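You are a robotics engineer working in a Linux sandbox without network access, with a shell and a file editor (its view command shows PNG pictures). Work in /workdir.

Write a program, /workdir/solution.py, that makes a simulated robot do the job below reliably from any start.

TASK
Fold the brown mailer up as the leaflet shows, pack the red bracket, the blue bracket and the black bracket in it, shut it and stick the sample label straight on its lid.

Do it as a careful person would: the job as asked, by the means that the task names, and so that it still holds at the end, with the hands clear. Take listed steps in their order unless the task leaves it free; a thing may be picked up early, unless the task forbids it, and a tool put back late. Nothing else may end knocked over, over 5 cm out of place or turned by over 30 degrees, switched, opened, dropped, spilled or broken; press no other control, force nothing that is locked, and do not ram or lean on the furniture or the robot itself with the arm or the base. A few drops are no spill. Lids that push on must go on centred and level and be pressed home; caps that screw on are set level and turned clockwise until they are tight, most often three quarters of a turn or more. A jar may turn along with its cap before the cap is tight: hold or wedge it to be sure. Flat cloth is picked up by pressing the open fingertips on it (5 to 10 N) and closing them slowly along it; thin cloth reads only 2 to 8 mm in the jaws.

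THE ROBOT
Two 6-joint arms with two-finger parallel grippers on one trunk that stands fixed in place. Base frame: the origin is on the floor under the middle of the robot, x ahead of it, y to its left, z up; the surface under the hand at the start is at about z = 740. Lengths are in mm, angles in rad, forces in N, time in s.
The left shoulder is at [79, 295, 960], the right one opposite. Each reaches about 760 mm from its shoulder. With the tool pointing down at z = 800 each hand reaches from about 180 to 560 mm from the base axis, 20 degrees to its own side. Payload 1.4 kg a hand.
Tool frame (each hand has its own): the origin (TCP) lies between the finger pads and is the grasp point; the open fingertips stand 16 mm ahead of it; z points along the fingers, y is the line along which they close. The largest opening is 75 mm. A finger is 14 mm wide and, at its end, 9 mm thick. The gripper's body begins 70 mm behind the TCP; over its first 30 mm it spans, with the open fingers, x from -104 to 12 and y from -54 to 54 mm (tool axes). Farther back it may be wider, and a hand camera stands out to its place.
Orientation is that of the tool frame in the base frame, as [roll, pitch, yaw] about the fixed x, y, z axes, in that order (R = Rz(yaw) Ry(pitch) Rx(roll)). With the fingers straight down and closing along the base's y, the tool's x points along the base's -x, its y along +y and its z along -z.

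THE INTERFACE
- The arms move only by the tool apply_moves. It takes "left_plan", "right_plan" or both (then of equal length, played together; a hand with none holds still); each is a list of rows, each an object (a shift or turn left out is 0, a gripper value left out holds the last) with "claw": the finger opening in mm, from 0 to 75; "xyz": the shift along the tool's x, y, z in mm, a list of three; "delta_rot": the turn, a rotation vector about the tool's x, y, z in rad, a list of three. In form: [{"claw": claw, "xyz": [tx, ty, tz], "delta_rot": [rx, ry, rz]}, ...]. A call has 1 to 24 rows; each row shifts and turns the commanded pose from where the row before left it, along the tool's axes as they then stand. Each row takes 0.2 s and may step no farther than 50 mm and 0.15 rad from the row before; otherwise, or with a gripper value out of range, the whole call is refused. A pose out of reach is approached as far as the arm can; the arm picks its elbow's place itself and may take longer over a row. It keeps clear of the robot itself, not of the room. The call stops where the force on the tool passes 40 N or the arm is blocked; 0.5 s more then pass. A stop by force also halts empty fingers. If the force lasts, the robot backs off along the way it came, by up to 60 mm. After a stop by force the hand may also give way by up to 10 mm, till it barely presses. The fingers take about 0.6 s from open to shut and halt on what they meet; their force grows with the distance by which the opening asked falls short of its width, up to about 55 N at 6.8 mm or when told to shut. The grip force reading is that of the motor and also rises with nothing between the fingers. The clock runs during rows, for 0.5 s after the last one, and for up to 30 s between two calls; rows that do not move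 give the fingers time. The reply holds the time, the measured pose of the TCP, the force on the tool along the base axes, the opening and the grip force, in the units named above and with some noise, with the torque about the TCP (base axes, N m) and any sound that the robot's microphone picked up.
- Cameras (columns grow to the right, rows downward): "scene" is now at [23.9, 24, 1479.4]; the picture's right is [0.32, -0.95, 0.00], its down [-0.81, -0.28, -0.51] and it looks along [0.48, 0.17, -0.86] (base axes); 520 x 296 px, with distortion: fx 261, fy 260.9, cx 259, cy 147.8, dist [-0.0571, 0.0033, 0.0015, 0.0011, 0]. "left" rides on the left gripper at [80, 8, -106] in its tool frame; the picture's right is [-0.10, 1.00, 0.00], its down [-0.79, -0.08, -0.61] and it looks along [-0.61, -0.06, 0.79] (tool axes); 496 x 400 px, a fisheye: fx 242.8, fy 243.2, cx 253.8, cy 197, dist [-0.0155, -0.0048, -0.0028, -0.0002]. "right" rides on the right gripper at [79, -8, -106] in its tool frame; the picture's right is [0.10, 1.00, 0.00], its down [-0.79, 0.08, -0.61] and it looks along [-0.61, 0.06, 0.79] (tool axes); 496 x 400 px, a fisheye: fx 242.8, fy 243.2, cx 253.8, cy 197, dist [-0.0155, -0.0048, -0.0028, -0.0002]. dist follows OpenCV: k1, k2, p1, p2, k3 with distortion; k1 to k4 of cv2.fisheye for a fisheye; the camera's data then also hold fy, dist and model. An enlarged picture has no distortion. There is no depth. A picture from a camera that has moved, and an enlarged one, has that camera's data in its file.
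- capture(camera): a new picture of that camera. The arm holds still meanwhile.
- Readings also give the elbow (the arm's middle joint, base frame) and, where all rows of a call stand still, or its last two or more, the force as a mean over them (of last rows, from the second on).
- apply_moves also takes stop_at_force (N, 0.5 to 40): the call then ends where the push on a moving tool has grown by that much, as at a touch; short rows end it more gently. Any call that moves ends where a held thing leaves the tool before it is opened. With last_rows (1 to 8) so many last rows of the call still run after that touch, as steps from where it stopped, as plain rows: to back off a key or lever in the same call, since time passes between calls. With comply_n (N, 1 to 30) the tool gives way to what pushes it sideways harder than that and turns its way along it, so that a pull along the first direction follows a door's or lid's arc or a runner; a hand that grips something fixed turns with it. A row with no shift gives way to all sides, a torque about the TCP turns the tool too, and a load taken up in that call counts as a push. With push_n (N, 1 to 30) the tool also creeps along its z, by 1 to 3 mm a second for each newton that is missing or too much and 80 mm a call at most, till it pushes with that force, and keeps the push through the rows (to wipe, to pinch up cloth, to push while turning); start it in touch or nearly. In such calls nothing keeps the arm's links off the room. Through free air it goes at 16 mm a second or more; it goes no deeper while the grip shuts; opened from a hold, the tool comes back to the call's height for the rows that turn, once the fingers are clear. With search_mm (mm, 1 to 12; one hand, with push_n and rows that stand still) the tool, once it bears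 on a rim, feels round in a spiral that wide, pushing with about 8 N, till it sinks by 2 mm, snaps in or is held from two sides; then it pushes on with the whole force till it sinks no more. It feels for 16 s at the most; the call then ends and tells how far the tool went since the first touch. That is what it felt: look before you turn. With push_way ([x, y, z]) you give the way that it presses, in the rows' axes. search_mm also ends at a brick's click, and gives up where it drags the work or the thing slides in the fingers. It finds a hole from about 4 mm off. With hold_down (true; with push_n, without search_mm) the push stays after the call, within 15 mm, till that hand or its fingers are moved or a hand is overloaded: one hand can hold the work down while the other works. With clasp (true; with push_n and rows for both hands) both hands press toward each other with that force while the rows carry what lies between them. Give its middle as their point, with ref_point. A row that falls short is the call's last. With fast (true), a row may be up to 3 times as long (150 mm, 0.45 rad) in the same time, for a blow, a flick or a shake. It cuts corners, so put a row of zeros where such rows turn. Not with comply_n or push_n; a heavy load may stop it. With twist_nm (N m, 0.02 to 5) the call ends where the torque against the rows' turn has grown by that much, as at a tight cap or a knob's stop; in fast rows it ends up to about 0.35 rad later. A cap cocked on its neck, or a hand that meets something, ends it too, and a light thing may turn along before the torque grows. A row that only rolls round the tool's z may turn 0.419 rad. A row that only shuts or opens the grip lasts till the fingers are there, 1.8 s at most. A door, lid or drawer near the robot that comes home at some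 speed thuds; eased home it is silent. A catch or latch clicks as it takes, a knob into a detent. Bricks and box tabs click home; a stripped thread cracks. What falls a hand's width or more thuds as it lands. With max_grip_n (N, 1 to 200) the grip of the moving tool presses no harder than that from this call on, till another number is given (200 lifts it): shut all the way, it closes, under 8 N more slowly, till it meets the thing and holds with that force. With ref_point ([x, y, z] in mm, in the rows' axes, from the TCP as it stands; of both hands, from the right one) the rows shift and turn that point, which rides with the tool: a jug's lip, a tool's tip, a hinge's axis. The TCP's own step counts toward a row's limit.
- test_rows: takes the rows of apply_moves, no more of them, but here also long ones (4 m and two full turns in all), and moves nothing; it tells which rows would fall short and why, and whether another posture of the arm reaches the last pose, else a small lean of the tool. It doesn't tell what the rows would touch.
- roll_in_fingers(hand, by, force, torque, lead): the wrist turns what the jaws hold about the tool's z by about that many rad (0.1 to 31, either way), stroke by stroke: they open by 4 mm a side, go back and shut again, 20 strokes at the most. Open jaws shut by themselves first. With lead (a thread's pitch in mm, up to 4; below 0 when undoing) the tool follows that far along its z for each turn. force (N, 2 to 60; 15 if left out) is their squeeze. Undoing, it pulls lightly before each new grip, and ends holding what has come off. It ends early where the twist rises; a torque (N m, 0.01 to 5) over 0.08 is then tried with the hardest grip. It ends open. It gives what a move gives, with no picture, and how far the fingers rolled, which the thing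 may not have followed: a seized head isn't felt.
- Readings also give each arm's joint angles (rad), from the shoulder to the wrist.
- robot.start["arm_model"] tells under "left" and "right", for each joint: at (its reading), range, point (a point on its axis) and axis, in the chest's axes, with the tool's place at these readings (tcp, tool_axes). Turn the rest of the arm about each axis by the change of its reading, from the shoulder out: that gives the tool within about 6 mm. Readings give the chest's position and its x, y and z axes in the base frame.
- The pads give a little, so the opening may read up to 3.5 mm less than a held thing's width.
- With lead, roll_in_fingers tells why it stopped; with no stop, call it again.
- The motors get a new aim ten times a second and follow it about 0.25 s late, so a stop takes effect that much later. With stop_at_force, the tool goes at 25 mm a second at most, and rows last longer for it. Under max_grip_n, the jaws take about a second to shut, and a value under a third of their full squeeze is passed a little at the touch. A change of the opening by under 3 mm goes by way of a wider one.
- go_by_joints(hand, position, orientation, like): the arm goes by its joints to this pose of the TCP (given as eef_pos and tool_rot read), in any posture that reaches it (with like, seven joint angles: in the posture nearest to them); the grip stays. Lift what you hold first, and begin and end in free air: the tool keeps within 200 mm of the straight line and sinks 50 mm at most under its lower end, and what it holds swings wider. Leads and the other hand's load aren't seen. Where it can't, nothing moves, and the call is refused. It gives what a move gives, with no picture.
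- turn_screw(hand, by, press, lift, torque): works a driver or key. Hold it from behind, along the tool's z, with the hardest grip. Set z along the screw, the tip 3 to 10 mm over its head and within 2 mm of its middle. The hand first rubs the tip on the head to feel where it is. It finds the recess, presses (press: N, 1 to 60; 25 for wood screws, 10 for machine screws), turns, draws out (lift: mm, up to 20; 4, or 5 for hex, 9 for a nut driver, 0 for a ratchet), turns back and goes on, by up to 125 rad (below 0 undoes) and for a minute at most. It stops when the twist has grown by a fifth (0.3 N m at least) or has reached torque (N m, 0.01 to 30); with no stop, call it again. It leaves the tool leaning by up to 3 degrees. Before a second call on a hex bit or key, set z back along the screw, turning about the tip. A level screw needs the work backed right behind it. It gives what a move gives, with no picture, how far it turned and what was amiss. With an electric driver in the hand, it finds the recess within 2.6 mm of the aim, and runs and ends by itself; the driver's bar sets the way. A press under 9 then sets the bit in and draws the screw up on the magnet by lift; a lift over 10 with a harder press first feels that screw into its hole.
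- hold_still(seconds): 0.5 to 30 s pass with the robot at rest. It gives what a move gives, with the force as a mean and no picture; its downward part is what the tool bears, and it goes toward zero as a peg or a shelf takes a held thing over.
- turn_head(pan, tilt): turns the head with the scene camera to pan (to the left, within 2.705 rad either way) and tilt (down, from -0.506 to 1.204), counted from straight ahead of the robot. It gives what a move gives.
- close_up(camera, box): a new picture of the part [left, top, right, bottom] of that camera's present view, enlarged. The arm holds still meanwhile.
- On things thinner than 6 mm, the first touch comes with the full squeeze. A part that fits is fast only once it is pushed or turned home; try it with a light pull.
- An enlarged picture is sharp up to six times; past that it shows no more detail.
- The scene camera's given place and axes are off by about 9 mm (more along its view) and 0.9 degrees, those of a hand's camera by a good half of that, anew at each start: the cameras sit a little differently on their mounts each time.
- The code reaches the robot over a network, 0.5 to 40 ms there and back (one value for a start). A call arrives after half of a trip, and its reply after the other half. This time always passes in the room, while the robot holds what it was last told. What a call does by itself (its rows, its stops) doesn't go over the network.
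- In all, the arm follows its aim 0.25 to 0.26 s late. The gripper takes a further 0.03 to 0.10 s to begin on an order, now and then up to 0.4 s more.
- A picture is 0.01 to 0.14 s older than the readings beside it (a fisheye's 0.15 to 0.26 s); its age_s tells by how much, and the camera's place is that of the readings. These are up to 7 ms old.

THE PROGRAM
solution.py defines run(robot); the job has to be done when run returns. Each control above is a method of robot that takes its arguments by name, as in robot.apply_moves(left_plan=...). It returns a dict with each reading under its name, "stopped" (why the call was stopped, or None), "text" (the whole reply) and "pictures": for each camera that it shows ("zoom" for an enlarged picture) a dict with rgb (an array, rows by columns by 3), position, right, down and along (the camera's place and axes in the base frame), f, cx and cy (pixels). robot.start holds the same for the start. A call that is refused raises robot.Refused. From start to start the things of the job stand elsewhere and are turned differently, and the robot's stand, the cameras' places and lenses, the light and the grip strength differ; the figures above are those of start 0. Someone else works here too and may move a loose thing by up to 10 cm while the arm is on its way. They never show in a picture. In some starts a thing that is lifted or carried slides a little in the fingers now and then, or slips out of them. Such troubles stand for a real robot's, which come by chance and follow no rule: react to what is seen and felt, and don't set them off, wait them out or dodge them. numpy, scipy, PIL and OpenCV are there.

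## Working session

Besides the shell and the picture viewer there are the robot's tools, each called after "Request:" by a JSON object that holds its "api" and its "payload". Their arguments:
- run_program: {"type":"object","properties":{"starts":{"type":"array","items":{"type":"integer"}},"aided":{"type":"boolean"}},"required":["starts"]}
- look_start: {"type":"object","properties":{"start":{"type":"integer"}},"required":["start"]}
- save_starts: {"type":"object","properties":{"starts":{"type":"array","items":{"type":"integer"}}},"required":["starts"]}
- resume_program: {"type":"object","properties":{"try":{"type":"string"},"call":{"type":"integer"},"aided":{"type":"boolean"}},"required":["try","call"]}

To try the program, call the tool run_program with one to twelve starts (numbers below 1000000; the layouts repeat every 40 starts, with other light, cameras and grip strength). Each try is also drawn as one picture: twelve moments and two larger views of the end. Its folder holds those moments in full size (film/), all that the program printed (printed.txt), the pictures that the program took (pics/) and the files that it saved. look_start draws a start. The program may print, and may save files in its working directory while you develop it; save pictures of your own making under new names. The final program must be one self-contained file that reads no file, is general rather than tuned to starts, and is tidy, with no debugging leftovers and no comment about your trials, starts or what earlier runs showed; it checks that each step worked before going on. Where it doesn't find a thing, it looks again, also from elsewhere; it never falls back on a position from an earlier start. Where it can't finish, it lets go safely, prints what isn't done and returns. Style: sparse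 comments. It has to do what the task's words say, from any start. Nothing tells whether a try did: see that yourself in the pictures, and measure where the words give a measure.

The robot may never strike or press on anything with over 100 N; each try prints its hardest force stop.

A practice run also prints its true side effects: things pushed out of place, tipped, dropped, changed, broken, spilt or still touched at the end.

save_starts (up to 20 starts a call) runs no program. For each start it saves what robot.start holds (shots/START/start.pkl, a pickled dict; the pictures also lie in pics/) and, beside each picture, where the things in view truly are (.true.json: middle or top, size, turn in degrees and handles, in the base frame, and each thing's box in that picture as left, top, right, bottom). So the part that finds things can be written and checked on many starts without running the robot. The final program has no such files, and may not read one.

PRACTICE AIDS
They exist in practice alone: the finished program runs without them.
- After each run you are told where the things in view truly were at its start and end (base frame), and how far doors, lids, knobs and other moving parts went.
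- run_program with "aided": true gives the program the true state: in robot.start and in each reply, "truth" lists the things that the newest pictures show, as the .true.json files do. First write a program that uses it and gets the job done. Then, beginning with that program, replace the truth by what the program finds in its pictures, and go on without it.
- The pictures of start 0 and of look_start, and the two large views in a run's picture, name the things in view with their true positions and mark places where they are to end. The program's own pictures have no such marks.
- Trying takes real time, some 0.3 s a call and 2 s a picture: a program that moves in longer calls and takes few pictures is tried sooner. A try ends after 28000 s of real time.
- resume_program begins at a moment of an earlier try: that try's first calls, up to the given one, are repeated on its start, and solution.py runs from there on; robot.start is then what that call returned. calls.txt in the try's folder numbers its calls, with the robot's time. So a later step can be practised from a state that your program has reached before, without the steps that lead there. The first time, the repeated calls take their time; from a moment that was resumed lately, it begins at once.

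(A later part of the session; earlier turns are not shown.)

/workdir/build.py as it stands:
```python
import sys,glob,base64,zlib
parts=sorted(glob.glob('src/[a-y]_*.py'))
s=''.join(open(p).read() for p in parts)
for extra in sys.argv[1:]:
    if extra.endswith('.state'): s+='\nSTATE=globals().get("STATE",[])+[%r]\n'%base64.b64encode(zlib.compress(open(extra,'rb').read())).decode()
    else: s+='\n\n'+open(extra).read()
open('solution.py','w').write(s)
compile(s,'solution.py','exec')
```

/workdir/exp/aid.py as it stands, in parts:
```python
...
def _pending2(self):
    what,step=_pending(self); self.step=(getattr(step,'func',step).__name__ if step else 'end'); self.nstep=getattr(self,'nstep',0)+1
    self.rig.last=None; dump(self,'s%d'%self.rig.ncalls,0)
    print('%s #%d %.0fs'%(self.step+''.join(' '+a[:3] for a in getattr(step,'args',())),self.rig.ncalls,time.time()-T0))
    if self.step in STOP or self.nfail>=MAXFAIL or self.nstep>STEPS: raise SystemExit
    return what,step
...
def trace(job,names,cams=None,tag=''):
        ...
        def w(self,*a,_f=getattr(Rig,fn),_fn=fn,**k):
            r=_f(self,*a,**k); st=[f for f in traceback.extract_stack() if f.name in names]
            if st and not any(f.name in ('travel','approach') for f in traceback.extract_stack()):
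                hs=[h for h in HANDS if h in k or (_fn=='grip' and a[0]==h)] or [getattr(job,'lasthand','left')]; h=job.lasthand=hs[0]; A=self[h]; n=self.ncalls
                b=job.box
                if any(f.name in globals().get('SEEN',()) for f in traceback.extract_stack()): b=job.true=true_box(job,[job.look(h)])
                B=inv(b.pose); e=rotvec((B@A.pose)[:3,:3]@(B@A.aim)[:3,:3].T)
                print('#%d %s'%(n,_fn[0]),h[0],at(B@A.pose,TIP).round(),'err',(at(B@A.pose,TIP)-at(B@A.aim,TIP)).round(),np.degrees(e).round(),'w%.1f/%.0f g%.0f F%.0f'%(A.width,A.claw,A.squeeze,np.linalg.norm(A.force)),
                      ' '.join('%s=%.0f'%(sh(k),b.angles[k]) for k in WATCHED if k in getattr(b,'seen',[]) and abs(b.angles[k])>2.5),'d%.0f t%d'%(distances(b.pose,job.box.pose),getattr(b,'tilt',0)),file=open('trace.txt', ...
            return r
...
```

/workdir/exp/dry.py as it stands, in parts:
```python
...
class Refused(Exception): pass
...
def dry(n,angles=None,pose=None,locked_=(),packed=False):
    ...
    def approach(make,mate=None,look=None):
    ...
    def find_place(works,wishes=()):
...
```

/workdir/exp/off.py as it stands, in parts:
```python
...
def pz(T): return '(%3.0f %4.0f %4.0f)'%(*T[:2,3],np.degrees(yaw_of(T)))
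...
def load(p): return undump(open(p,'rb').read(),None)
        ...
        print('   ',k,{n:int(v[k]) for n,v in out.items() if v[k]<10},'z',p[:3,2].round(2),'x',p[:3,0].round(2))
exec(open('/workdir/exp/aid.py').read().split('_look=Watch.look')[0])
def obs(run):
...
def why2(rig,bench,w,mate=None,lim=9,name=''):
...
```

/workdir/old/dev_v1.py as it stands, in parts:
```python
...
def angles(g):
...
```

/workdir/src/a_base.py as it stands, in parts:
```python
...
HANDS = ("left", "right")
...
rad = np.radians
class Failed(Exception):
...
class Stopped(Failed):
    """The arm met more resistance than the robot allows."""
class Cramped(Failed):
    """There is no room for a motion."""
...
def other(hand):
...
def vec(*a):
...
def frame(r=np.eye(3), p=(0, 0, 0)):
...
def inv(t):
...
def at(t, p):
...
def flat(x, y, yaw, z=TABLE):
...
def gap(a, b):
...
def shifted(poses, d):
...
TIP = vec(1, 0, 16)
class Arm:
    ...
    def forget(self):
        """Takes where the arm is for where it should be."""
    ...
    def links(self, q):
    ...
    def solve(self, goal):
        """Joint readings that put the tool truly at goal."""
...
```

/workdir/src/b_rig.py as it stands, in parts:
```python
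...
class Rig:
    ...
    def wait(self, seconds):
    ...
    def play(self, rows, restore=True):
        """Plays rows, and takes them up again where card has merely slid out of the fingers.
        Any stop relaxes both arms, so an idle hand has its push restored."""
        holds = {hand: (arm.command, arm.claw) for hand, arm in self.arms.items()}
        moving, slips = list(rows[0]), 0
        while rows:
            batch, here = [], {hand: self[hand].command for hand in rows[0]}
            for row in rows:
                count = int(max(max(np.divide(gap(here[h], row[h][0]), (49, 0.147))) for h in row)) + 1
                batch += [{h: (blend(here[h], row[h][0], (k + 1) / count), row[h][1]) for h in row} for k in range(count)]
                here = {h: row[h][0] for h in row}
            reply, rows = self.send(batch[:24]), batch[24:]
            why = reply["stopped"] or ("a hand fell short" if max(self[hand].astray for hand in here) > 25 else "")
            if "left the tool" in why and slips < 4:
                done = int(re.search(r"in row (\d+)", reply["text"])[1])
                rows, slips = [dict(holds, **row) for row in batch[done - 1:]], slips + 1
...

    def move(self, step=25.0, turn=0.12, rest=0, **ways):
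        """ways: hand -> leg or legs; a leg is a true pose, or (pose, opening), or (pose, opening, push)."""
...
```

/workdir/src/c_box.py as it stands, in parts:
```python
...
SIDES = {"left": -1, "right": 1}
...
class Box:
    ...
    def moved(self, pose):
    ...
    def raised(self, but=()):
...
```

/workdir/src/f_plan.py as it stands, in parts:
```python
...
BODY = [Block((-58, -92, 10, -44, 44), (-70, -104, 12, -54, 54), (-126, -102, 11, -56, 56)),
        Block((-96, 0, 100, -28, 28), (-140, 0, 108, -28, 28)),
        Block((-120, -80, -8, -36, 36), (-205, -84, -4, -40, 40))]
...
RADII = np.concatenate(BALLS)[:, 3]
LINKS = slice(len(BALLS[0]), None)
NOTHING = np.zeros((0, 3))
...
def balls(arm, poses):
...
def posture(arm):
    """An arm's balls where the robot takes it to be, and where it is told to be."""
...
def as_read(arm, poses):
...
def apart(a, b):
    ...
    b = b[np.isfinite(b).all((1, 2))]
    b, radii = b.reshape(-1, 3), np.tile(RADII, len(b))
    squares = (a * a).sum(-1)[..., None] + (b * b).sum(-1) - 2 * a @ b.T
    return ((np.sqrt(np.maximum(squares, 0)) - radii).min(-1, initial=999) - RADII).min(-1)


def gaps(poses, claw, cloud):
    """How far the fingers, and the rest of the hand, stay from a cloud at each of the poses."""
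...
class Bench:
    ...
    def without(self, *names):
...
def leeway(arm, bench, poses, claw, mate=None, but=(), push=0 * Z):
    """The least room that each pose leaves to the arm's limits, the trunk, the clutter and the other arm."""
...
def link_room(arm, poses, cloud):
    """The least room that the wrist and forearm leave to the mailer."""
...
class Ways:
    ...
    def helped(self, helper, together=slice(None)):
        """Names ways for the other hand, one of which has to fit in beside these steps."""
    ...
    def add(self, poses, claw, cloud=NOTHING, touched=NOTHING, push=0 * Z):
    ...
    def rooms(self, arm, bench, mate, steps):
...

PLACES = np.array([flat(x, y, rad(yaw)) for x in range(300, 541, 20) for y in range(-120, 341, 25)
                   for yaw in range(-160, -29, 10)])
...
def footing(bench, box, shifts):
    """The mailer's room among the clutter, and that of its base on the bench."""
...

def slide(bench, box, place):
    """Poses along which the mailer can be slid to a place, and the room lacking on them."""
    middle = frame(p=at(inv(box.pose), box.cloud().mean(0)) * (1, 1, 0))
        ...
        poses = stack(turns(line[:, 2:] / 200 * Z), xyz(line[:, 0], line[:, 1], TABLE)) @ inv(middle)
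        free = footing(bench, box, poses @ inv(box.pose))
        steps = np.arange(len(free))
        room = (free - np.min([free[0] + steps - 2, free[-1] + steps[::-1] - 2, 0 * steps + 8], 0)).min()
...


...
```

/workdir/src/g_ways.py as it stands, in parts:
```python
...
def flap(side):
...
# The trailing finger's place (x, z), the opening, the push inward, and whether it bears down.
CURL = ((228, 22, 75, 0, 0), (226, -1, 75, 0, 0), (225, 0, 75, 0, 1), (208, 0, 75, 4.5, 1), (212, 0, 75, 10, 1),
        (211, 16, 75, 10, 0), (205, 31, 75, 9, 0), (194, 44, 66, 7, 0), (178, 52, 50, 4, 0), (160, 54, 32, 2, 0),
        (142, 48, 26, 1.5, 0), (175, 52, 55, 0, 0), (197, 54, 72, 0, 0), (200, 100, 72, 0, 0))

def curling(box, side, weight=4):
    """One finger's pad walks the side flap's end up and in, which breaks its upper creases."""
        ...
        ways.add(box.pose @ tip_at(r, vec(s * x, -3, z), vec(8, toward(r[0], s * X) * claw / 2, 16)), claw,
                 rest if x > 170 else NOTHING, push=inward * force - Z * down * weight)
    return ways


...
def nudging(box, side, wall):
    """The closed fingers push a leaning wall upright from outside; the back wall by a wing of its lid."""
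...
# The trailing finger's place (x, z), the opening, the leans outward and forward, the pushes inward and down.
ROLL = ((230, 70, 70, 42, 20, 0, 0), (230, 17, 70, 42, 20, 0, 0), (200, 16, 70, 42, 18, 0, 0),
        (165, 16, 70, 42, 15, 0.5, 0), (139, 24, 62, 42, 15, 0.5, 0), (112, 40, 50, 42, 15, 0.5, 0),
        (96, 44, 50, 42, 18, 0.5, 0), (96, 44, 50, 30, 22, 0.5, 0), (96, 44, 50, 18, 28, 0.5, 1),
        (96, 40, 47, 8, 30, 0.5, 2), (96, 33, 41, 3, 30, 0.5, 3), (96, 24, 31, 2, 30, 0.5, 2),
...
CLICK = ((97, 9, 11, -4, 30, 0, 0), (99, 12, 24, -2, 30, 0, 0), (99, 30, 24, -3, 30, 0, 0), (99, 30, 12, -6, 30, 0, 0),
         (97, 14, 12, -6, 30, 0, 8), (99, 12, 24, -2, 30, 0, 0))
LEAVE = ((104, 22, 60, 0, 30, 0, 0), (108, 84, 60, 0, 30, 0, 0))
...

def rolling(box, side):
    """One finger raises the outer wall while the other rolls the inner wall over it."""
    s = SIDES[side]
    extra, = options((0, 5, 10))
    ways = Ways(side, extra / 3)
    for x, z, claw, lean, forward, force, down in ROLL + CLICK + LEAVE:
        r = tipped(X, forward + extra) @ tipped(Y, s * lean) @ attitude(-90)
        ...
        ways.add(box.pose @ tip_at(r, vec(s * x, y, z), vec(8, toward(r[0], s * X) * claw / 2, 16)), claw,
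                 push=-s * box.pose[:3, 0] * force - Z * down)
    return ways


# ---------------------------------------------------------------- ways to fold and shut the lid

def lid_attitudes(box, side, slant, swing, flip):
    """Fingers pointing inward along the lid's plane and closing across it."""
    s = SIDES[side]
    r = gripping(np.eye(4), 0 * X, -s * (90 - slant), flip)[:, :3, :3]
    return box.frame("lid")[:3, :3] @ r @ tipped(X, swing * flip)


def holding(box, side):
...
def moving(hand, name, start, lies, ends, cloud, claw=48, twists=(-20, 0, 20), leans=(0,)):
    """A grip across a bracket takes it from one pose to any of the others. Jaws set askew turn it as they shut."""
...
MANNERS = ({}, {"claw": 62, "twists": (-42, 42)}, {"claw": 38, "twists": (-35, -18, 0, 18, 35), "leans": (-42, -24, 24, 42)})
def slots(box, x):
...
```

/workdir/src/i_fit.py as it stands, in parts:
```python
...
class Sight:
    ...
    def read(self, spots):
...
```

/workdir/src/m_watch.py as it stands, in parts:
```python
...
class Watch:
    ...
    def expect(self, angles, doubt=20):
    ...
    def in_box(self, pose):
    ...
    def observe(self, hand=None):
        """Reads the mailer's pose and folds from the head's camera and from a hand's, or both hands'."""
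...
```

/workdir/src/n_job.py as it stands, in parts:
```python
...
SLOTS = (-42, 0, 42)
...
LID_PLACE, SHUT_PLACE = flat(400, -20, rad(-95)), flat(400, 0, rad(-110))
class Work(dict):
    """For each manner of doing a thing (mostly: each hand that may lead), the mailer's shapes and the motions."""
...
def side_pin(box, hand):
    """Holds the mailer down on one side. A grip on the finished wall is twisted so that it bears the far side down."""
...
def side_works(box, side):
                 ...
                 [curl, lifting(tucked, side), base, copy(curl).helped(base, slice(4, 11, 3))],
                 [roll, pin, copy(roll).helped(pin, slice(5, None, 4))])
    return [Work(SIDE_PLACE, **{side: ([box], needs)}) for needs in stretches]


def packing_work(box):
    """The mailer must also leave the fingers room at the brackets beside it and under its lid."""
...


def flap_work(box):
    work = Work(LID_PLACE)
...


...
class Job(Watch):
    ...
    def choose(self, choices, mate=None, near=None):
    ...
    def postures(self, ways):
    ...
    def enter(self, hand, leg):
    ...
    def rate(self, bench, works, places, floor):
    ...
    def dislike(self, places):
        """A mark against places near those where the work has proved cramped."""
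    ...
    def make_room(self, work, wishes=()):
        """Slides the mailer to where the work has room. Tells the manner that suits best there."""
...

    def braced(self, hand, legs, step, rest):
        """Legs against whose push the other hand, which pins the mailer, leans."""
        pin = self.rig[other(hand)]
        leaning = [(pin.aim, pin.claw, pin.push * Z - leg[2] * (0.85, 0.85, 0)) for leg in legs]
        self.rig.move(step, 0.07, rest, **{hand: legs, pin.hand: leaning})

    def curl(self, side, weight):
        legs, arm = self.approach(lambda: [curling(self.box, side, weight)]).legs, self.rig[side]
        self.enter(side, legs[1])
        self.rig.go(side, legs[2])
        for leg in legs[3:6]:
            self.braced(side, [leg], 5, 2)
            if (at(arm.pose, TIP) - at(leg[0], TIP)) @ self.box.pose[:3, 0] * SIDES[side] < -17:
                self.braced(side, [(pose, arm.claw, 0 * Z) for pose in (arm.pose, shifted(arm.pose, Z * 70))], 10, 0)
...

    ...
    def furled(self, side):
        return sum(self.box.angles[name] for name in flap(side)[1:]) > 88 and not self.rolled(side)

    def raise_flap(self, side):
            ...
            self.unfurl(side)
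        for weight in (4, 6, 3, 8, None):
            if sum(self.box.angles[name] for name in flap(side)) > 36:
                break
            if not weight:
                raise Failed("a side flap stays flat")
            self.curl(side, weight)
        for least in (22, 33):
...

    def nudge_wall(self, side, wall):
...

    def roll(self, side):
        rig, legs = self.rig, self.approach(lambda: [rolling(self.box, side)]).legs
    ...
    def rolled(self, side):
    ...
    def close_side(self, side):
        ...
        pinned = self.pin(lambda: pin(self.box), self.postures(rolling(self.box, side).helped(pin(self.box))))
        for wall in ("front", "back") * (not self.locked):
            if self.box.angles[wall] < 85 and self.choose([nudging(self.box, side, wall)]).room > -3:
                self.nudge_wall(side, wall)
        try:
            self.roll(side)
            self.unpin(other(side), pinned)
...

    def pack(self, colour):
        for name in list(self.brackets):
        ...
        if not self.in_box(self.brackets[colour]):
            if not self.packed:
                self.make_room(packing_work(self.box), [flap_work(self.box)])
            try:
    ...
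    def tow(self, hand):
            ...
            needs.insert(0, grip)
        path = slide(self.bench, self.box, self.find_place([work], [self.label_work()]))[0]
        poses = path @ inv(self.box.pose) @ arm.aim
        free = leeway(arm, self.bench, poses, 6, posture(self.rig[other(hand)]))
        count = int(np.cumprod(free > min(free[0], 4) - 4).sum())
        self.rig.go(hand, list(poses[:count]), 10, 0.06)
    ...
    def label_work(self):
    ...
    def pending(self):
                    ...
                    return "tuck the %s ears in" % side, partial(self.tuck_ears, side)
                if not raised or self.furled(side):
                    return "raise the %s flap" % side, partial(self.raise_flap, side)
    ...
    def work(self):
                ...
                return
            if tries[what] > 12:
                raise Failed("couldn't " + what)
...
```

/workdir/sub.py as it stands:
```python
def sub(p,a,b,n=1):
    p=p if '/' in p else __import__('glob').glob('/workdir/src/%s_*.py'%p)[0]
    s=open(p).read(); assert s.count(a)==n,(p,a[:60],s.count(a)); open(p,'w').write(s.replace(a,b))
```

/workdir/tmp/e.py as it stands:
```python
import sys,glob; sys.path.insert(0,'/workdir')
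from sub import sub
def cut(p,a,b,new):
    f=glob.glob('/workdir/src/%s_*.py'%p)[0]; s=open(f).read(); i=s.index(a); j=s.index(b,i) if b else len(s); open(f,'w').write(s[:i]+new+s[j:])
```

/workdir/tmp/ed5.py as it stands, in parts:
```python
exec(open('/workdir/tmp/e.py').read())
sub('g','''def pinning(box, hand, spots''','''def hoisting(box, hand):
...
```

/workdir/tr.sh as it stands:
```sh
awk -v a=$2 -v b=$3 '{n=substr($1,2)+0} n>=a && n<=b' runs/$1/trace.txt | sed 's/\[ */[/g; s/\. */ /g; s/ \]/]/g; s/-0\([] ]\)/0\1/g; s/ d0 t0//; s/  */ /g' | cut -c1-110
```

```bash
cd /workdir; cat > tmp/meet.py <<'E'
exec(open('exp/off.py').read())
def poses_of(v):
    S=v['robot']; n=len(S)//2; out={}
    for h,s in zip(HANDS,(S[:n],S[n:])):
        P=s[4]; C=BODY[0].corners; A=np.c_[C,np.ones(len(C))]; T=np.eye(4); T[:3]=np.linalg.lstsq(A,P,rcond=None)[0].T; out[h]=T
    return out
for run,calls in (('134_start44',(865,931,969)),('131_start47',(536,743,768,799,830,861)),('131_start78',(914,)),('131_start46',(719,)),('134_start52',None),('131_start49',None)):
    O=obs(run); j=load(sorted(glob.glob('runs/%s/s*.state'%run))[0]); rig=j.rig
    sel=[next(o for o in O if o['call']>c and o['kind']=='box') for c in calls] if calls else [o for o in O if o['step']=='shut' and o['kind']=='box']
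    for o in sel:
        P=poses_of(o['views'][0]); B={h:balls(rig[h],as_read(rig[h],P[h][None]))[0] for h in HANDS}
        d=np.linalg.norm(B['left'][:,None]-B['right'][None],axis=-1)-RADII[:,None]-RADII
        if d.min()>120: continue
        out=[]
        for h in HANDS:
            A=rig[h]; J=[at(l,p) for l,p in zip(A.links(A.solve(P[h])),A.points)]
            seg=np.linspace(J[1],J[2],11); e=np.linalg.norm(B[other(h)][:,None]-seg[None],axis=-1)-RADII[:,None]; i=np.unravel_index(e.argmin(),e.shape); out.append((h[0],round(e.min()),int(i[0]),int(i[1])))
        print(run,o['call'],pz(o['prior'][0]),[(int(i//len(RADII)),int(i%len(RADII)),round(d.flat[i])) for i in np.argsort(d,axis=None)[:4]],out,[P[h][:3,3].round().astype(int).tolist() for h in HANDS])
E
OMP_NUM_THREADS=1 python3 tmp/meet.py
```

```text
134_start44 867 (416 57 -79) [(20, 3, 53), (19, 1, 58), (19, 2, 68), (19, 3, 68)] [('l', 95, 3, 10), ('r', 411, 20, 10)] [[496, 100, 768], [407, 62, 1045]]
134_start44 934 (424 48 -78) [(20, 3, 57), (19, 1, 59), (19, 3, 66), (19, 2, 66)] [('l', 99, 3, 10), ('r', 421, 20, 10)] [[507, 94, 768], [419, 55, 1036]]
134_start44 971 (424 48 -78) [(20, 3, 55), (19, 1, 58), (19, 3, 68), (19, 2, 70)] [('l', 97, 3, 10), ('r', 417, 20, 10)] [[504, 90, 768], [415, 58, 1043]]
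131_start47 538 (421 199 -96) [(13, 12, 25), (13, 15, 30), (11, 15, 35), (6, 15, 35)] [('l', 209, 14, 5), ('r', 341, 19, 10)] [[403, 296, 773], [410, 117, 765]]
131_start47 752 (384 26 -82) [(19, 15, 26), (19, 3, 28), (19, 12, 36), (19, 2, 51)] [('l', 101, 15, 10), ('r', 377, 20, 10)] [[458, 73, 767], [448, 23, 980]]
131_start47 770 (381 25 -81) [(19, 3, 26), (19, 15, 47), (19, 12, 59), (19, 2, 61)] [('l', 114, 3, 10), ('r', 385, 20, 10)] [[454, 94, 766], [451, 17, 986]]
131_start47 801 (380 25 -81) [(19, 3, 24), (19, 15, 42), (19, 12, 53), (19, 2, 58)] [('l', 114, 15, 10), ('r', 380, 20, 10)] [[452, 92, 766], [453, 19, 983]]
131_start47 832 (380 25 -81) [(19, 3, 25), (19, 15, 43), (19, 12, 54), (19, 2, 58)] [('l', 112, 15, 10), ('r', 384, 20, 10)] [[450, 92, 766], [449, 19, 984]]
131_start47 874 (377 24 -80) [(19, 3, 75), (20, 3, 79), (19, 2, 91), (19, 1, 92)] [('l', 122, 3, 10), ('r', 433, 20, 10)] [[465, 105, 801], [412, 12, 1016]]
131_start78 916 (379 -25 -108) [(15, 19, 26), (12, 19, 27), (15, 18, 55), (12, 20, 62)] [('l', 402, 20, 10), ('r', 107, 12, 10)] [[366, -13, 951], [443, -88, 770]]
131_start46 727 (398 5 -107) [(15, 20, 101), (12, 20, 101), (15, 19, 104), (12, 19, 108)] [('l', 441, 20, 10), ('r', 138, 15, 9)] [[330, 21, 856], [499, -66, 805]]
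131_start49 708 (439 -20 -108) [(3, 19, 67), (15, 19, 70), (12, 19, 80), (15, 20, 89)] [('l', 443, 20, 10), ('r', 134, 15, 10)] [[427, -44, 958], [497, -96, 768]]
```

```bash
cd /workdir; bash tr.sh 134_start51 83 104; echo; bash tr.sh 134_start51 228 276 | awk 'NR%2==1' | head -24; for f in runs/13[14]_*/log.txt; do echo -n "$(basename $(dirname $f) | sed 's/_start/:/')=$(grep -c '^lift_front' $f) "; done
```

```text
#88 m l [-38 -82 13] err [0 0 -1] [0 0 0] w75 0/75 g0 F5 
#89 m l [-41 -82 4] err [-3 0 0] [-1 1 0] w74 9/75 g0 F20 
#90 g l [-41 -82 4] err [-3 0 0] [-1 1 0] w66 0/65 g6 F22 
#91 g l [-40 -85 4] err [-3 -3 0] [-1 1 -1] w62 2/62 g6 F20 
#92 m l [-41 -84 9] err [-3 -7 -2] [-2 2 -1] w61 0/62 g0 F20 
#93 g l [-41 -82 9] err [-3 -5 -2] [-2 2 -1] w57 9/58 g0 F20 
#94 m l [-40 -81 11] err [-3 -7 -2] [-2 2 -1] w57 5/58 g0 F19 
#95 g l [-41 -81 11] err [-3 -6 -2] [-2 2 -1] w54 8/55 g0 F19 
#96 m l [-41 -80 13] err [-3 -8 -2] [-2 2 -1] w54 7/55 g0 F20 
#97 w l [-41 -80 13] err [-3 -8 -2] [-2 2 -1] w54 7/55 g0 F19 
#98 m l [-40 -79 16] err [-2 -7 0] [-2 1 -1] w55 1/55 g0 F9 
#99 m l [-41 -86 18] err [-3 -6 0] [-2 2 -1] w74 7/75 g0 F10 
#100 m l [-39 -81 73] err [-2 0 1] [0 0 0] w74 8/75 g0 F6 

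#233 m l [-38 -83 18] err [0 -1 1] [0 0 0] w75 0/75 g0 F1 
#235 g l [-41 -83 5] err [-3 -1 0] [0 1 0] w65 6/65 g4 F23 
#237 m l [-40 -84 9] err [-2 -6 -2] [-2 1 -1] w62 0/62 g2 F21 
#239 m l [-40 -84 11] err [-2 -8 -2] [-2 1 -1] w60 0/58 g9 F21 
#241 w l [-40 -83 14] err [-2 -8 -2] [-2 1 -1] w59 2/58 g6 F21 
#243 m l [-40 -88 18] err [-2 -8 0] [-2 1 -1] w74 7/75 g0 F10 
#253 m l [-59 -82 19] err [0 0 0] [0 0 0] w75 0/75 g0 F4 
#255 g l [-62 -83 3] err [-3 -1 0] [0 1 0] w66 2/65 g7 F20 
#257 m l [-61 -83 8] err [-2 -5 -1] [-1 1 -1] w62 9/61 g7 F21 
#259 m l [-61 -84 10] err [-2 -8 -2] [-2 1 -1] w59 3/58 g8 F19 
#261 g l [-61 -84 13] err [-2 -9 -2] [-2 1 -1] w56 8/55 g10 F19 
#263 m l [-62 -81 16] err [-2 -10 -3] [-2 1 -1] w56 1/55 g7 F18 
#265 m l [-61 -82 18] err [-2 -14 -3] [-3 1 -1] w52 5/51 g5 F17 
#267 m l [-61 -81 20] err [-2 -15 -3] [-4 1 -1] w50 4/48 g13 F18 
#269 w l [-62 -79 22] err [-2 -14 -3] [-3 1 -1] w49 3/48 g13 F17 
#271 m l [-62 -88 31] err [-3 -15 0] [-3 1 -1] w74 7/75 g0 F7 
131:40=6 131:42=4 131:44=3 131:46=4 131:47=4 131:49=4 131:52=7 131:53=0 131:56=4 131:59=5 131:76=4 131:78=5 134:41=4 134:42=4 134:44=6 134:47=6 134:51=10 134:52=5 134:53=4 134:56=4 134:59=5 134:63=3 134:76=5 134:79=7 
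```

```bash
cd /workdir; python3 tmp/cu.py 134 | cut -c1-200 | head -40; sed -n 1,30p src/a_base.py
```

```text
41 476 l [-188.0, 2.0, 7.0]  1 -0  2 F4 before [0, 1, 1] after [0, 40, 47] [417. 153.] -101
41 477 l [-188.0, 2.0, 7.0] -0 -0  1 F6 before [0, 1, 1] after [0, 40, 47] [417. 153.] -101
41 478 l [-177.0, 3.0, 5.0] -7  0 -1 F6 before [0, 1, 1] after [0, 40, 47] [417. 153.] -101
41 479 l [-172.0, 1.0, 5.0]  2 -1 -1 F9 before [0, 1, 1] after [0, 40, 47] [417. 153.] -101
41 1557 l [-189.0, 2.0, 7.0] -0 -1  2 F3 before [11, 23, 3] after [31, 29, 20] [416. 155.] -101
41 1558 l [-190.0, 2.0, 7.0] -2 -0  1 F6 before [11, 23, 3] after [31, 29, 20] [416. 155.] -101
41 1559 l [-173.0, 2.0, 7.0] -2 -0  1 F9 before [11, 23, 3] after [31, 29, 20] [416. 155.] -101
41 1678 l [-191.0, 1.0, 7.0] -3 -1  2 F3 before [11, 23, 2] after [30, 29, 20] [423. 153.] -98
41 1679 l [-191.0, 1.0, 6.0] -3 -1  0 F9 before [11, 23, 2] after [30, 29, 20] [423. 153.] -98
41 1680 l [-175.0, 1.0, 5.0] -5 -1 -1 F7 before [11, 23, 2] after [30, 29, 20] [423. 153.] -98
41 1681 l [-163.0, 1.0, 8.0] 12 -1  2 F9 before [11, 23, 2] after [30, 29, 20] [423. 153.] -98
42 364 l [-190.0, 3.0, 6.0] -1  0  1 F3 before [0, 1, 1] after [0, 15, 34] [402. 185.] -99
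42 365 l [-189.0, 2.0, 5.0] -1 -0 -0 F4 before [0, 1, 1] after [0, 15, 34] [402. 185.] -99
42 366 l [-176.0, 3.0, 5.0] -5  1 -1 F6 before [0, 1, 1] after [0, 15, 34] [402. 185.] -99
42 367 l [-172.0, 1.0, 5.0]  3 -1 -0 F9 before [0, 1, 1] after [0, 15, 34] [402. 185.] -99
44 398 l [-187.0, 2.0, 6.0]  1 -0  1 F2 before [0, 1, 1] after [0, 40, 11] [459. 183.] -79
44 399 l [-187.0, 1.0, 5.0]  0 -1 -1 F3 before [0, 1, 1] after [0, 40, 11] [459. 183.] -79
44 400 l [-173.0, 2.0, 5.0] -3 -0 -1 F7 before [0, 1, 1] after [0, 40, 11] [459. 183.] -79
44 401 l [-172.0, 0.0, 5.0]  3 -2 -1 F9 before [0, 1, 1] after [0, 40, 11] [459. 183.] -79
44 568 r [195.0, 2.0, 6.0]  7 -0  1 F3 before [0, 0, 0] after [0, 9, 48] [479. 105.] -89
44 569 r [196.0, 1.0, 4.0]  8 -1 -2 F6 before [0, 0, 0] after [0, 9, 48] [479. 105.] -89
47 406 l [-190.0, 2.0, 5.0] -1  0 -0 F4 before [0, 1, 1] after [0, 7, 47] [517. 101.] -70
47 407 l [-190.0, 2.0, 4.0] -2 -0 -2 F5 before [0, 1, 1] after [0, 7, 47] [517. 101.] -70
47 408 l [-177.0, 1.0, 3.0] -7 -1 -3 F9 before [0, 1, 1] after [0, 7, 47] [517. 101.] -70
47 409 l [-172.0, -1.0, 4.0]  3 -3 -2 F9 before [0, 1, 1] after [0, 7, 47] [517. 101.] -70
51 454 l [-188.0, 2.0, 7.0]  1 -0  2 F5 before [0, 1, 1] after [0, 6, 50] [441. 129.] -80
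51 455 l [-189.0, 1.0, 6.0] -1 -1  1 F6 before [0, 1, 1] after [0, 6, 50] [441. 129.] -80
51 456 l [-180.0, 0.0, 5.0] -10  -2  -1 F9 before [0, 1, 1] after [0, 6, 50] [441. 129.] -80
51 457 l [-175.0, 1.0, 6.0] -0 -1 -0 F12 before [0, 1, 1] after [0, 6, 50] [441. 129.] -80
51 776 l [-189.0, 3.0, 7.0] -1  1  2 F4 before [12, 19, 6] after [30, 25, 19] [432. 157.] -80
51 777 l [-189.0, 2.0, 7.0] -2  0  1 F5 before [12, 19, 6] after [30, 25, 19] [432. 157.] -80
51 778 l [-177.0, 1.0, 5.0] -7 -1 -1 F9 before [12, 19, 6] after [30, 25, 19] [432. 157.] -80
51 779 l [-167.0, 0.0, 7.0]  8 -2  1 F9 before [12, 19, 6] after [30, 25, 19] [432. 157.] -80
51 1333 r [195.0, 1.0, 7.0]  6 -1  2 F4 before [0, 0, 0] after [0, 1, 1] [400. 213.] -100
51 1334 r [194.0, -1.0, 5.0]  6 -3 -1 F7 before [0, 0, 0] after [0, 1, 1] [400. 213.] -100
51 1368 r [184.0, 1.0, 7.0] -5 -1  2 F4 before [0, 1, 1] after [0, 1, 1] [403. 215.] -101
51 1369 r [184.0, 0.0, 6.0] -3 -2  1 F7 before [0, 1, 1] after [0, 1, 1] [403. 215.] -101
51 1403 r [180.0, 1.0, 8.0] -8 -1  3 F5 before [0, 1, 1] after [0, 1, 1] [406. 215.] -101
51 1404 r [181.0, 1.0, 7.0] -6 -1  1 F10 before [0, 1, 1] after [0, 1, 1] [406. 215.] -101
52 371 l [-189.0, 4.0, 5.0] -1  2  0 F3 before [0, 1, 1] after [0, 40, 12] [519. 107.] -70
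import re
from contextlib import contextmanager, suppress
from copy import copy
from functools import cached_property, partial
from itertools import product

import cv2
import numpy as np
from scipy.ndimage import map_coordinates
from scipy.optimize import least_squares
from scipy.spatial import ConvexHull
from scipy.spatial.transform import Rotation

TABLE = 740.0
HANDS = ("left", "right")
X, Y, Z = np.eye(3)
rad = np.radians


class Failed(Exception):
    pass


class Stopped(Failed):
    """The arm met more resistance than the robot allows."""


class Cramped(Failed):
    """There is no room for a motion."""
```

```bash
cd /workdir; cat > tmp/ed1.py <<'E'
exec(open('/workdir/tmp/e.py').read())
# curl
sub('g','''(208, 0, 75, 4.5, 1), (212, 0, 75, 10, 1),
        (211, 16, 75, 10, 0), (205, 31, 75, 9, 0), (194, 44, 66, 7, 0), (178, 52, 50, 4, 0), (160, 54, 32, 2, 0),''',
'''(208, 0, 75, 4.5, 1), (212, 0, 75, 9, 1),
        (211, 16, 75, 8.5, 0), (205, 31, 75, 7.5, 0), (194, 44, 66, 6, 0), (178, 52, 50, 3.5, 0), (160, 54, 32, 2, 0),''')
sub('g','def curling(box, side, weight=4):','def curling(box, side, weight=4, vigour=1):')
sub('g','push=inward * force - Z * down * weight)','push=inward * force * vigour - Z * down * weight)')
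sub('n','''    def curl(self, side, weight):
        legs, arm = self.approach(lambda: [curling(self.box, side, weight)]).legs, self.rig[side]''',
'''    def curl(self, side, manner):
        legs, arm = self.approach(lambda: [curling(self.box, side, *manner)]).legs, self.rig[side]''')
sub('n','''        for weight in (4, 6, 3, 8, None):''','''        for manner in ((4, 1), (6, 1.1), (3, 1.15), (8, 1), None):''')
sub('n','''            if not weight:
                raise Failed("a side flap stays flat")
            self.curl(side, weight)''','''            if not manner:
                raise Failed("a side flap stays flat")
            self.curl(side, manner)''')
cut('n','    def braced(self','    def curl(self','''    def braced(self, hand, legs, step, rest):
        """Legs against whose push the other hand, which pins the mailer, leans. If that stops an arm, more gently."""
        pin = self.rig[other(hand)]
        hold, grip, weight = pin.aim, pin.claw, pin.push * Z
        for share in (1, 0.8, 0.6):
            pushing = [(pose, claw, share * push) for pose, claw, push in legs]
            leaning = [(hold, grip, weight - push * (0.85, 0.85, 0)) for _, _, push in pushing]
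            with suppress(Stopped):
                return self.rig.move(step, 0.07, rest, **{hand: pushing, pin.hand: leaning})
            legs = legs[np.argmin([gap(leg[0], self.rig[hand].pose)[0] for leg in legs]):]
        raise Stopped("the %s arm is held up" % hand)

''')
# crimp and roll
sub('g','''ROLL = ((230, 70, 70, 42, 20, 0, 0), (230, 17, 70, 42, 20, 0, 0), (200, 16, 70, 42, 18, 0, 0),
        (165, 16, 70, 42, 15, 0.5, 0), (139, 24, 62, 42, 15, 0.5, 0), (112, 40, 50, 42, 15, 0.5, 0),
        (96, 44, 50, 42, 18, 0.5, 0), (96, 44, 50, 30, 22, 0.5, 0),''',
'''UPRIGHT = ((230, 70, 0, 42, 20, 0, 0), (230, 15, 0, 42, 20, 0, 0), (175, 14, 0, 42, 18, 0, 0),
           (143, 16, 0, 42, 15, 0.5, 0), (128, 30, 0, 42, 15, 1, 0), (113, 39, 0, 42, 15, 1.5, 0),
           (101, 43, 0, 42, 18, 2.5, 0), (101, 54, 0, 42, 18, 2.5, 0), (96, 65, 0, 42, 18, 2.5, 0))
CRIMP = ((92, 64, 0, 42, 18, 7, 6), (90, 63, 0, 28, 22, 7, 11), (89, 62, 0, 14, 26, 6, 16), (88, 61, 0, 4, 30, 4, 20))
EASE = ((92, 66, 0, 8, 28, 0, 0), (125, 80, 0, 20, 25, 0, 0), (180, 85, 0, 36, 20, 0, 0))
ROLL = ((230, 70, 70, 42, 20, 0, 0), (230, 23, 70, 42, 20, 0, 0), (200, 22, 70, 42, 18, 0, 0),
        (165, 22, 70, 42, 15, 0.5, 0), (137, 28, 64, 42, 15, 0.5, 0), (112, 42, 54, 42, 15, 0.5, 0),
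        (96, 44, 52, 42, 18, 0.5, 0), (96, 44, 50, 30, 22, 0.5, 0),''')
sub('g','''def rolling(box, side):
    """One finger raises the outer wall while the other rolls the inner wall over it."""
    s = SIDES[side]''','''def over_side(box, side, rows):
    s = SIDES[side]''')
sub('g','down in ROLL + CLICK + LEAVE:','down in rows:')
sub('g','''                 push=-s * box.pose[:3, 0] * force - Z * down)
    return ways
''','''                 push=-s * box.pose[:3, 0] * force - Z * down)
    return ways


def crimping(box, side):
    """The closed fingertips stand the outer wall up and iron its narrow top down, so that this crease is the softer."""
    return over_side(box, side, UPRIGHT + CRIMP + EASE)


def rolling(box, side):
    """One finger raises the outer wall while the other rolls the inner wall over it."""
    return over_side(box, side, ROLL + CLICK + LEAVE)
''')
sub('n','''    def roll(self, side):''','''    def crimp(self, side):
        rig, arm, legs = self.rig, self.rig[side], self.approach(lambda: [crimping(self.box, side)]).legs
        self.enter(side, legs[1])
        self.expect({side + " outer": 52, side + " top": 50}, 30)
        self.braced(side, legs[2:len(UPRIGHT)], 5, 2)
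        lift = Z * np.clip((at(arm.aim, TIP) - at(arm.pose, TIP))[2], -6, 8)
        upright, *pressing = [(shifted(pose, lift), *more) for pose, *more in legs[len(UPRIGHT) - 1:-len(EASE)]]
        self.braced(side, [upright], 5, 2)
        for leg in pressing:
            self.braced(side, [leg], 4, 4)
            if np.linalg.norm(at(arm.pose, TIP) - at(leg[0], TIP)) > 20:
                break
        else:
            rig.wait(5)
        self.braced(side, legs[-len(EASE):], 8, 0)
        self.observe(side)

    def square_walls(self, side):
        for wall in ("front", "back") * (not self.locked):
            if self.box.angles[wall] < 85 and self.choose([nudging(self.box, side, wall)]).room > -3:
                self.nudge_wall(side, wall)

    def roll(self, side):''')
sub('n','''        for wall in ("front", "back") * (not self.locked):
            if self.box.angles[wall] < 85 and self.choose([nudging(self.box, side, wall)]).room > -3:
                self.nudge_wall(side, wall)
        try:
            self.roll(side)''','''        try:
            self.square_walls(side)
            if self.choose([crimping(self.box, side)]).room > -6:
                self.crimp(side)
                self.square_walls(side)
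            self.roll(side)''')
sub('n','if not raised or self.furled(side):','if not raised:')
sub('n','''        return sum(self.box.angles[name] for name in flap(side)[1:]) > 88 and not self.rolled(side)''',
'''        return sum(self.box.angles[name] for name in flap(side)[1:]) > 95''')
sub('n','''[roll, pin, copy(roll).helped(pin, slice(5, None, 4))])''','''[roll, pin, over_side(tucked, side, CRIMP[::3]), copy(roll).helped(pin, slice(5, None, 4))])''')
# the guard between the arms
sub('f','''LINKS = slice(''','''GUARDS = np.r_[RADII[:-2], 78, 96]  # the robot keeps the other arm farther from an elbow
LINKS = slice(''')
sub('f','np.tile(RADII, len(b))','np.tile(GUARDS, len(b))')
sub('f','initial=999) - RADII).min(-1)','initial=999) - GUARDS).min(-1)')
sub('b','''            why = reply["stopped"] or (''','''            if "meet the other arm" in reply["text"]:
                for hand in here:
                    self[hand].astray += 99
                    self[hand].forget()
                raise Cramped("the arms are in each other's way")
            why = reply["stopped"] or (''')
# tow
sub('f','''def slide(bench, box, place):
    """Poses along which the mailer can be slid to a place, and the room lacking on them."""''',
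'''def slide(bench, box, place, grip=None):
    """Poses along which the mailer can be slid to a place, and the room lacking on them. grip() rates the hand's."""''')
sub('f','''        free = footing(bench, box, poses @ inv(box.pose))
        steps''','''        free = np.min([rate(poses @ inv(box.pose)) for rate in (partial(footing, bench, box), grip) if rate], 0)
        steps''')
sub('n','''        path = slide(self.bench, self.box, self.find_place([work], [self.label_work()]))[0]
        poses = path @ inv(self.box.pose) @ arm.aim
        free = leeway(arm, self.bench, poses, 6, posture(self.rig[other(hand)]))
''','''
        def room(shifts):
            return leeway(arm, self.bench, shifts @ arm.aim, 6, posture(self.rig[other(hand)]))

        path = slide(self.bench, self.box, self.find_place([work], [self.label_work()]), room)[0]
        poses, free = path @ inv(self.box.pose) @ arm.aim, room(path @ inv(self.box.pose))
''')
# picks beside the mailer
sub('f','''PLACES = np.array(''','''class Beside:
    """Ways to pick a thing off the bench, for one of which the mailer has to leave room."""

    def __init__(self, rig, bench, choices, cloud):
        self.cloud, self.picks = cloud, []
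        for ways in choices:
            free = ways.rooms(rig[ways.hand], bench, None, ways.steps[:3])
            good = np.random.default_rng(0).permutation(np.flatnonzero(free > min(free.max() - 3, 6)))[:12]
            if free.max() > -4:
                self.picks.append((rig[ways.hand], np.concatenate([step[0][good] for step in ways.steps[:2]]), ways.steps[0][1]))

    def placed(self, rig, bench, shifts, floor):
        best = np.full(len(shifts), -99.0 if self.picks else 99.0)
        for n, (arm, poses, claw) in product(range(len(shifts)), self.picks):
            if best[n] < 18:
                cloud = at(shifts[n], self.cloud)
                free = np.min([*gaps(poses, claw, cloud), link_room(arm, poses, cloud) + 3], 0)
                best[n] = max(best[n], free.reshape(2, -1).min(0).max())
        return best


PLACES = np.array(''')
cut('n','def packing_work(box):','def flap_work','''def packing_work(box, picks):
    """The mailer must also leave the fingers room at the brackets beside it and under its lid."""
    ways = [moving("right", "", slots(box, x)[0], False, slots(box, x), box.raised(), twists=[0]) for x in SLOTS[::2]]
    shapes = [box] + [box.moved(box.pose @ frame(p=vec(x, -20, -30))) for x in (-20, 20)]
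    return Work(LID_PLACE, right=(shapes, ways + picks))


''')
sub('n','''            if not self.packed:
                self.make_room(packing_work(self.box), [flap_work(self.box)])''','''            if not self.packed or self.dislike(self.box.pose) > 6:
                picks = [self.picks(name) for name, pose in self.brackets.items() if not self.in_box(pose)]
                self.make_room(packing_work(self.box, picks), [flap_work(self.box)])''')
sub('n','''    def pack(self, colour):''','''    def picks(self, colour):
        pose, lies = self.brackets[colour], self.lies[colour]
        choices = [moving(hand, colour, pose, lies, pose[None], NOTHING, **manner) for hand in HANDS for manner in MANNERS]
        return Beside(self.rig, self.bench.without(*self.brackets), choices, self.box.raised())

    def pack(self, colour):''')
sub('n','if tries[what] > 12:','if tries[what] > (16 if step == self.lift_front else 6):')
s=open('exp/aid.py').read().replace("hs=[h for h in HANDS if h in k or (_fn=='grip' and a[0]==h)]","hs=[h for h in k if h in HANDS]+[h for h in HANDS if (_fn=='grip' and a[0]==h)]"); open('exp/aid.py','w').write(s)
E
python3 tmp/ed1.py && cat > tmp/dry3.py <<'E'
exec(open('/workdir/exp/dry.py').read().rsplit('if __name__',1)[0])
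_mk=mkjob
def go(st,n):
    global mkjob
    j0=load('runs/%s.state'%st); mkjob=lambda *a: j0; j=dry(0); pe=j.pending; cnt=[0]; print('=====',st)
    def pending():
        w,s=pe(); cnt[0]+=1
        return (None,None) if cnt[0]>n else (w,s)
    j.pending=pending; j.work()
for a in sys.argv[1:]:
    st,n=a.split(':'); go(st,int(n))
E
(OMP_NUM_THREADS=1 python3 tmp/dry3.py 134_start76/s614:7 134_start79/s1039:2 > tmp/d1.txt 2>&1 & OMP_NUM_THREADS=1 python3 tmp/dry3.py 134_start44/s754:2 134_start44/s599:1 134_start44/s430:1 134_start79/s777:1 134_start51/s485:1 > tmp/d2.txt 2>&1; wait); cat tmp/d1.txt tmp/d2.txt | cut -c1-150 | paste -sd';' | sed 's/  */ /g; s/=====/\n==/g'
```

```text
== 134_start76/s614;pack the black bracket (503 134 -99); shelve/carry right room 28 3s; place (440 -20 -90) -8 ['-99'] 9s; make_room/haul left room 28 0s; pack/carry left room 2 1s;pack the red bracket (440 -20 -90); pack/carry left room 6 1s;pack the blue bracket (440 -20 -90); pack/carry left room 2 1s;fold the wings and the tuck (440 -20 -90); place (420 -45 -100) 8 [] 4s; make_room/haul left room 28 0s; work/fold_flaps left room 19 0s; fold_wing/bend right room 8 0s; fold_flaps/fold_wing right room 13 0s; fold_flaps/bend left room 12 0s; fold_wing/bend left room 10 0s; fold_flaps/fold_wing left room 11 0s; place (440 -20 -120) 9 ['11'] 6s;shut the lid (440 -20 -120); work/shut right room 5 1s; work/shut left room 15 1s;press the lid home (436 -18 -120); work/press_lid right room 28 1s;lay the label on the lid (436 -18 -120); work/lay_label right room -0 1s; work/lay_label left room -3 0s;press the label on (436 -18 -120);
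== 134_start79/s1039;fold the wings and the tuck (379 52 -109); place (320 -120 -110) 4 [] 4s; make_room/haul left room 23 1s; work/fold_flaps left room 9 0s; fold_flaps/fold_wing right room 13 0s; fold_flaps/bend left room 9 0s; fold_wing/bend left room 9 0s; fold_flaps/fold_wing left room 7 1s; place (420 155 -70) 15 ['20'] 11s;shut the lid (420 155 -70); work/shut left room 6 1s; work/shut right room 25 1s;press the lid home (415 153 -70);
== 134_start44/s754;fold the wings and the tuck (460 104 -69); place (400 -120 -100) 13 [] 7s; make_room/haul left room 28 1s; work/fold_flaps left room 19 0s; fold_wing/bend right room 15 0s; fold_flaps/fold_wing right room 14 0s; fold_flaps/bend left room 18 0s; fold_wing/bend left room 21 0s; fold_flaps/fold_wing left room 6 1s; place (400 -20 -120) 15 ['34'] 3s;shut the lid (400 -20 -120); work/shut right room 5 1s; work/shut left room 9 1s;press the lid home (396 -18 -120);
== 134_start44/s599;roll the right wall over (479 105 -89); place (500 80 -110) 9 [] 9s; make_room/haul left room 28 0s; close_side/pin left room 8 0s; close_side/crimp right room 7 0s; close_side/roll right room 9 0s;pack the black bracket (500 80 -110);
== 134_start44/s430;roll the left wall over (460 184 -80); place (460 184 -80) 13 [] 1s; close_side/pin right room 11 1s; square_walls/nudge_wall left room 16 1s; close_side/crimp left room 14 0s; close_side/roll left room 29 0s;tuck the right ears in (460 184 -80);
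== 134_start79/s777;roll the right wall over (440 236 -89); place (400 230 -90) 8 [] 5s; make_room/haul left room 28 0s; close_side/pin left room 4 0s; close_side/roll right room 3 0s;pack the black bracket (400 230 -90);
== 134_start51/s485;roll the left wall over (441 129 -80); place (440 130 -70) 6 [] 3s; make_room/haul left room 28 1s; close_side/pin right room 7 1s; square_walls/nudge_wall left room 16 1s; square_walls/nudge_wall left room 19 1s; close_side/roll left room 10 0s;tuck the right ears in (440 130 -70)
```

```bash
cd /workdir; cat > tmp/s2.py <<'E'
exec(open('exp/off.py').read())
for f in sorted(glob.glob('runs/134_*/log.txt')):
    d=f.split('/')[1]; seen=set()
    L=open(f).read()
    for m in re.finditer(r'^close_side (lef|rig) #(\d+).*\n +place (stay|\(.*?\))',L,re.M):
        if m[1] in seen: continue
        seen.add(m[1]); j=load('runs/%s/s%s.state'%(d,m[2])); side='left' if m[1]=='lef' else 'right'; rig=j.rig
        if m[3]!='stay':
            x,y,a=map(float,m[3][1:-1].split()); j.box=j.box.moved(flat(x,y,rad(a)))
        pin=side_pin(j.box,other(side)); w=j.choose([pin],j.postures(rolling(j.box,side).helped(pin)))
        mate=postures(rig[other(side)],w.legs[1:])
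        print(d,side,pz(j.box.pose),'pin %.0f'%w.room,'roll %.0f'%rolling(j.box,side).choose(rig,j.bench,mate).room,end='')
        why2(rig,j.bench,crimping(j.box,side),mate,6)
E
OMP_NUM_THREADS=1 python3 tmp/s2.py
```

```text
134_start41 left (419 155 -100) pin 12 roll 23    left room 9 way 0 {}
134_start42 left (400 186 -100) pin 10 roll 16    left room 7 way 0 {}
134_start44 left (460 184 -80) pin 11 roll 29    left room 14 way 0 {}
134_start44 right (500 80 -110) pin 8 roll 9    right room 7 way 1 {}
134_start47 left (420 105 -100) pin 13 roll 17    left room 6 way 0 {}
134_start51 left (440 130 -70) pin 7 roll 10    left room -8 way 0 {'left wall': (-8, 0)}
134_start52 left (519 106 -70) pin 12 roll 12    left room -10 way 2 {'left wall': (-7, 1), 'stretch': (-10, 12)}
134_start52 right (439 152 -99) pin 16 roll 16    right room 16 way 0 {}
134_start53 left (402 156 -100) pin 20 roll 13    left room 0 way 0 {'stretch': (0, 12)}
134_start56 left (440 105 -90) pin 7 roll 21    left room 1 way 0 {'left wall': (1, 0)}
134_start59 left (401 207 -100) pin 12 roll 18    left room -6 way 0 {'stretch': (-6, 12)}
134_start59 right (400 205 -100) pin 1 roll 1    right room -2 way 0 {'feeder': (-2, 2), 'label': (5, 2), 'black': (-2, 1)}
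134_start63 left (419 132 -110) pin 12 roll 22    left room -12 way 1 {'left wall': (0, 0), 'stretch': (-12, 12)}
134_start76 left (461 132 -80) pin 15 roll 27    left room 19 way 0 {}
134_start76 right (500 132 -100) pin 11 roll 11    right room -2 way 1 {'label': (-1, 3), 'red': (-2, 1), 'stretch': (3, 12)}
134_start79 left (420 105 -110) pin 16 roll 12    left room -11 way 0 {'left wall': (-11, 0), 'stretch': (-3, 12)}
134_start79 right (400 255 -80) pin 7 roll 7    right room -13 way 2 {'feeder': (-13, 1), 'label': (-3, 1), 'stretch': (-13, 12)}
```

```bash
cd /workdir; cat > tmp/ed2.py <<'E'
exec(open('/workdir/tmp/e.py').read())
sub('g','UPRIGHT = ((230, 70, 0, 42, 20, 0, 0), (230, 15, 0, 42, 20, 0, 0), (175, 14, 0, 42, 18, 0, 0),','UPRIGHT = ((198, 95, 0, 36, 20, 0, 0), (198, 20, 0, 36, 20, 0, 0), (172, 16, 0, 38, 18, 0, 0),')
sub('g','CRIMP = ((92, 64, 0, 42, 18, 7, 6), (90, 63, 0, 28, 22, 7, 11), (89, 62, 0, 14, 26, 6, 16), (88, 61, 0, 4, 30, 4, 20))','CRIMP = ((92, 64, 0, 42, 18, 5.5, 5), (90, 63, 0, 28, 22, 5.5, 9), (89, 62, 0, 14, 26, 5, 13), (88, 61, 0, 4, 28, 3, 16))')
sub('g','(180, 85, 0, 36, 20, 0, 0))','(175, 90, 0, 34, 20, 0, 0))')
sub('g','''    return over_side(box, side, UPRIGHT + CRIMP + EASE)''','''    beyond = np.abs(at(inv(box.pose), box.cloud(flap(side)))[:, 0]).max() + 18
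    return over_side(box, side, [(max(x, beyond), *more) for x, *more in UPRIGHT[:2]] + [*UPRIGHT[2:], *CRIMP, *EASE])''')
sub('n','''        upright, *pressing = [(shifted(pose, lift), *more) for pose, *more in legs[len(UPRIGHT) - 1:-len(EASE)]]''',
'''        upright, *pressing = [(shifted(pose, lift), 0, 1.25 * push) for pose, _, push in legs[len(UPRIGHT) - 1:-len(EASE)]]''')
sub('n','over_side(tucked, side, CRIMP[::3])','over_side(tucked, side, UPRIGHT[:2] + CRIMP[::3])')
sub('n','if self.choose([crimping(self.box, side)]).room > -6:','if self.choose([crimping(self.box, side)]).room > -6:')
E
python3 tmp/ed2.py; OMP_NUM_THREADS=1 python3 tmp/s2.py
```

```text
134_start41 left (419 155 -100) pin 12 roll 23    left room 38 way 0 {}
134_start42 left (400 186 -100) pin 10 roll 16    left room 35 way 0 {}
134_start44 left (460 184 -80) pin 11 roll 29    left room 39 way 0 {}
134_start44 right (500 80 -110) pin 8 roll 9    right room 19 way 0 {}
134_start47 left (420 105 -100) pin 13 roll 17    left room 35 way 0 {}
134_start51 left (440 130 -70) pin 7 roll 10    left room 11 way 0 {}
134_start52 left (519 106 -70) pin 12 roll 12    left room 32 way 0 {}
134_start52 right (439 152 -99) pin 16 roll 16    right room 19 way 0 {}
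134_start53 left (402 156 -100) pin 20 roll 13    left room 29 way 0 {}
134_start56 left (440 105 -90) pin 7 roll 21    left room 39 way 0 {}
134_start59 left (401 207 -100) pin 12 roll 18    left room 26 way 0 {}
134_start59 right (400 205 -100) pin 1 roll 1    right room -2 way 0 {'feeder': (-2, 3), 'trunk': (5, 0)}
134_start63 left (419 132 -110) pin 12 roll 22    left room 32 way 0 {}
134_start76 left (461 132 -80) pin 15 roll 27    left room 39 way 0 {}
134_start76 right (500 132 -100) pin 11 roll 11    right room 6 way 2 {}
134_start79 left (420 105 -110) pin 16 roll 12    left room 24 way 0 {}
134_start79 right (400 255 -80) pin 7 roll 7    right room 16 way 1 {}
```

```bash
cd /workdir; sed -i 's/or self.nstep>STEPS: raise SystemExit/or self.nstep>STEPS or time.time()-T0>globals().get("TMAX",9e9): raise SystemExit/' exp/aid.py
sed -i '1s/.*/STOP=(); MAXFAIL=5; STEPS=44; TMAX=3100; UNAIDED=True; SEEN=("crimp",); WATCHED=[s+p for s in SIDES for p in (" outer"," top"," inner")]/' tmp/cfg.py
python3 build.py exp/dev.py tmp/cfg.py exp/aid.py && mkdir -p keep && cp -r src keep/src_135
```

```text
(no output)
```

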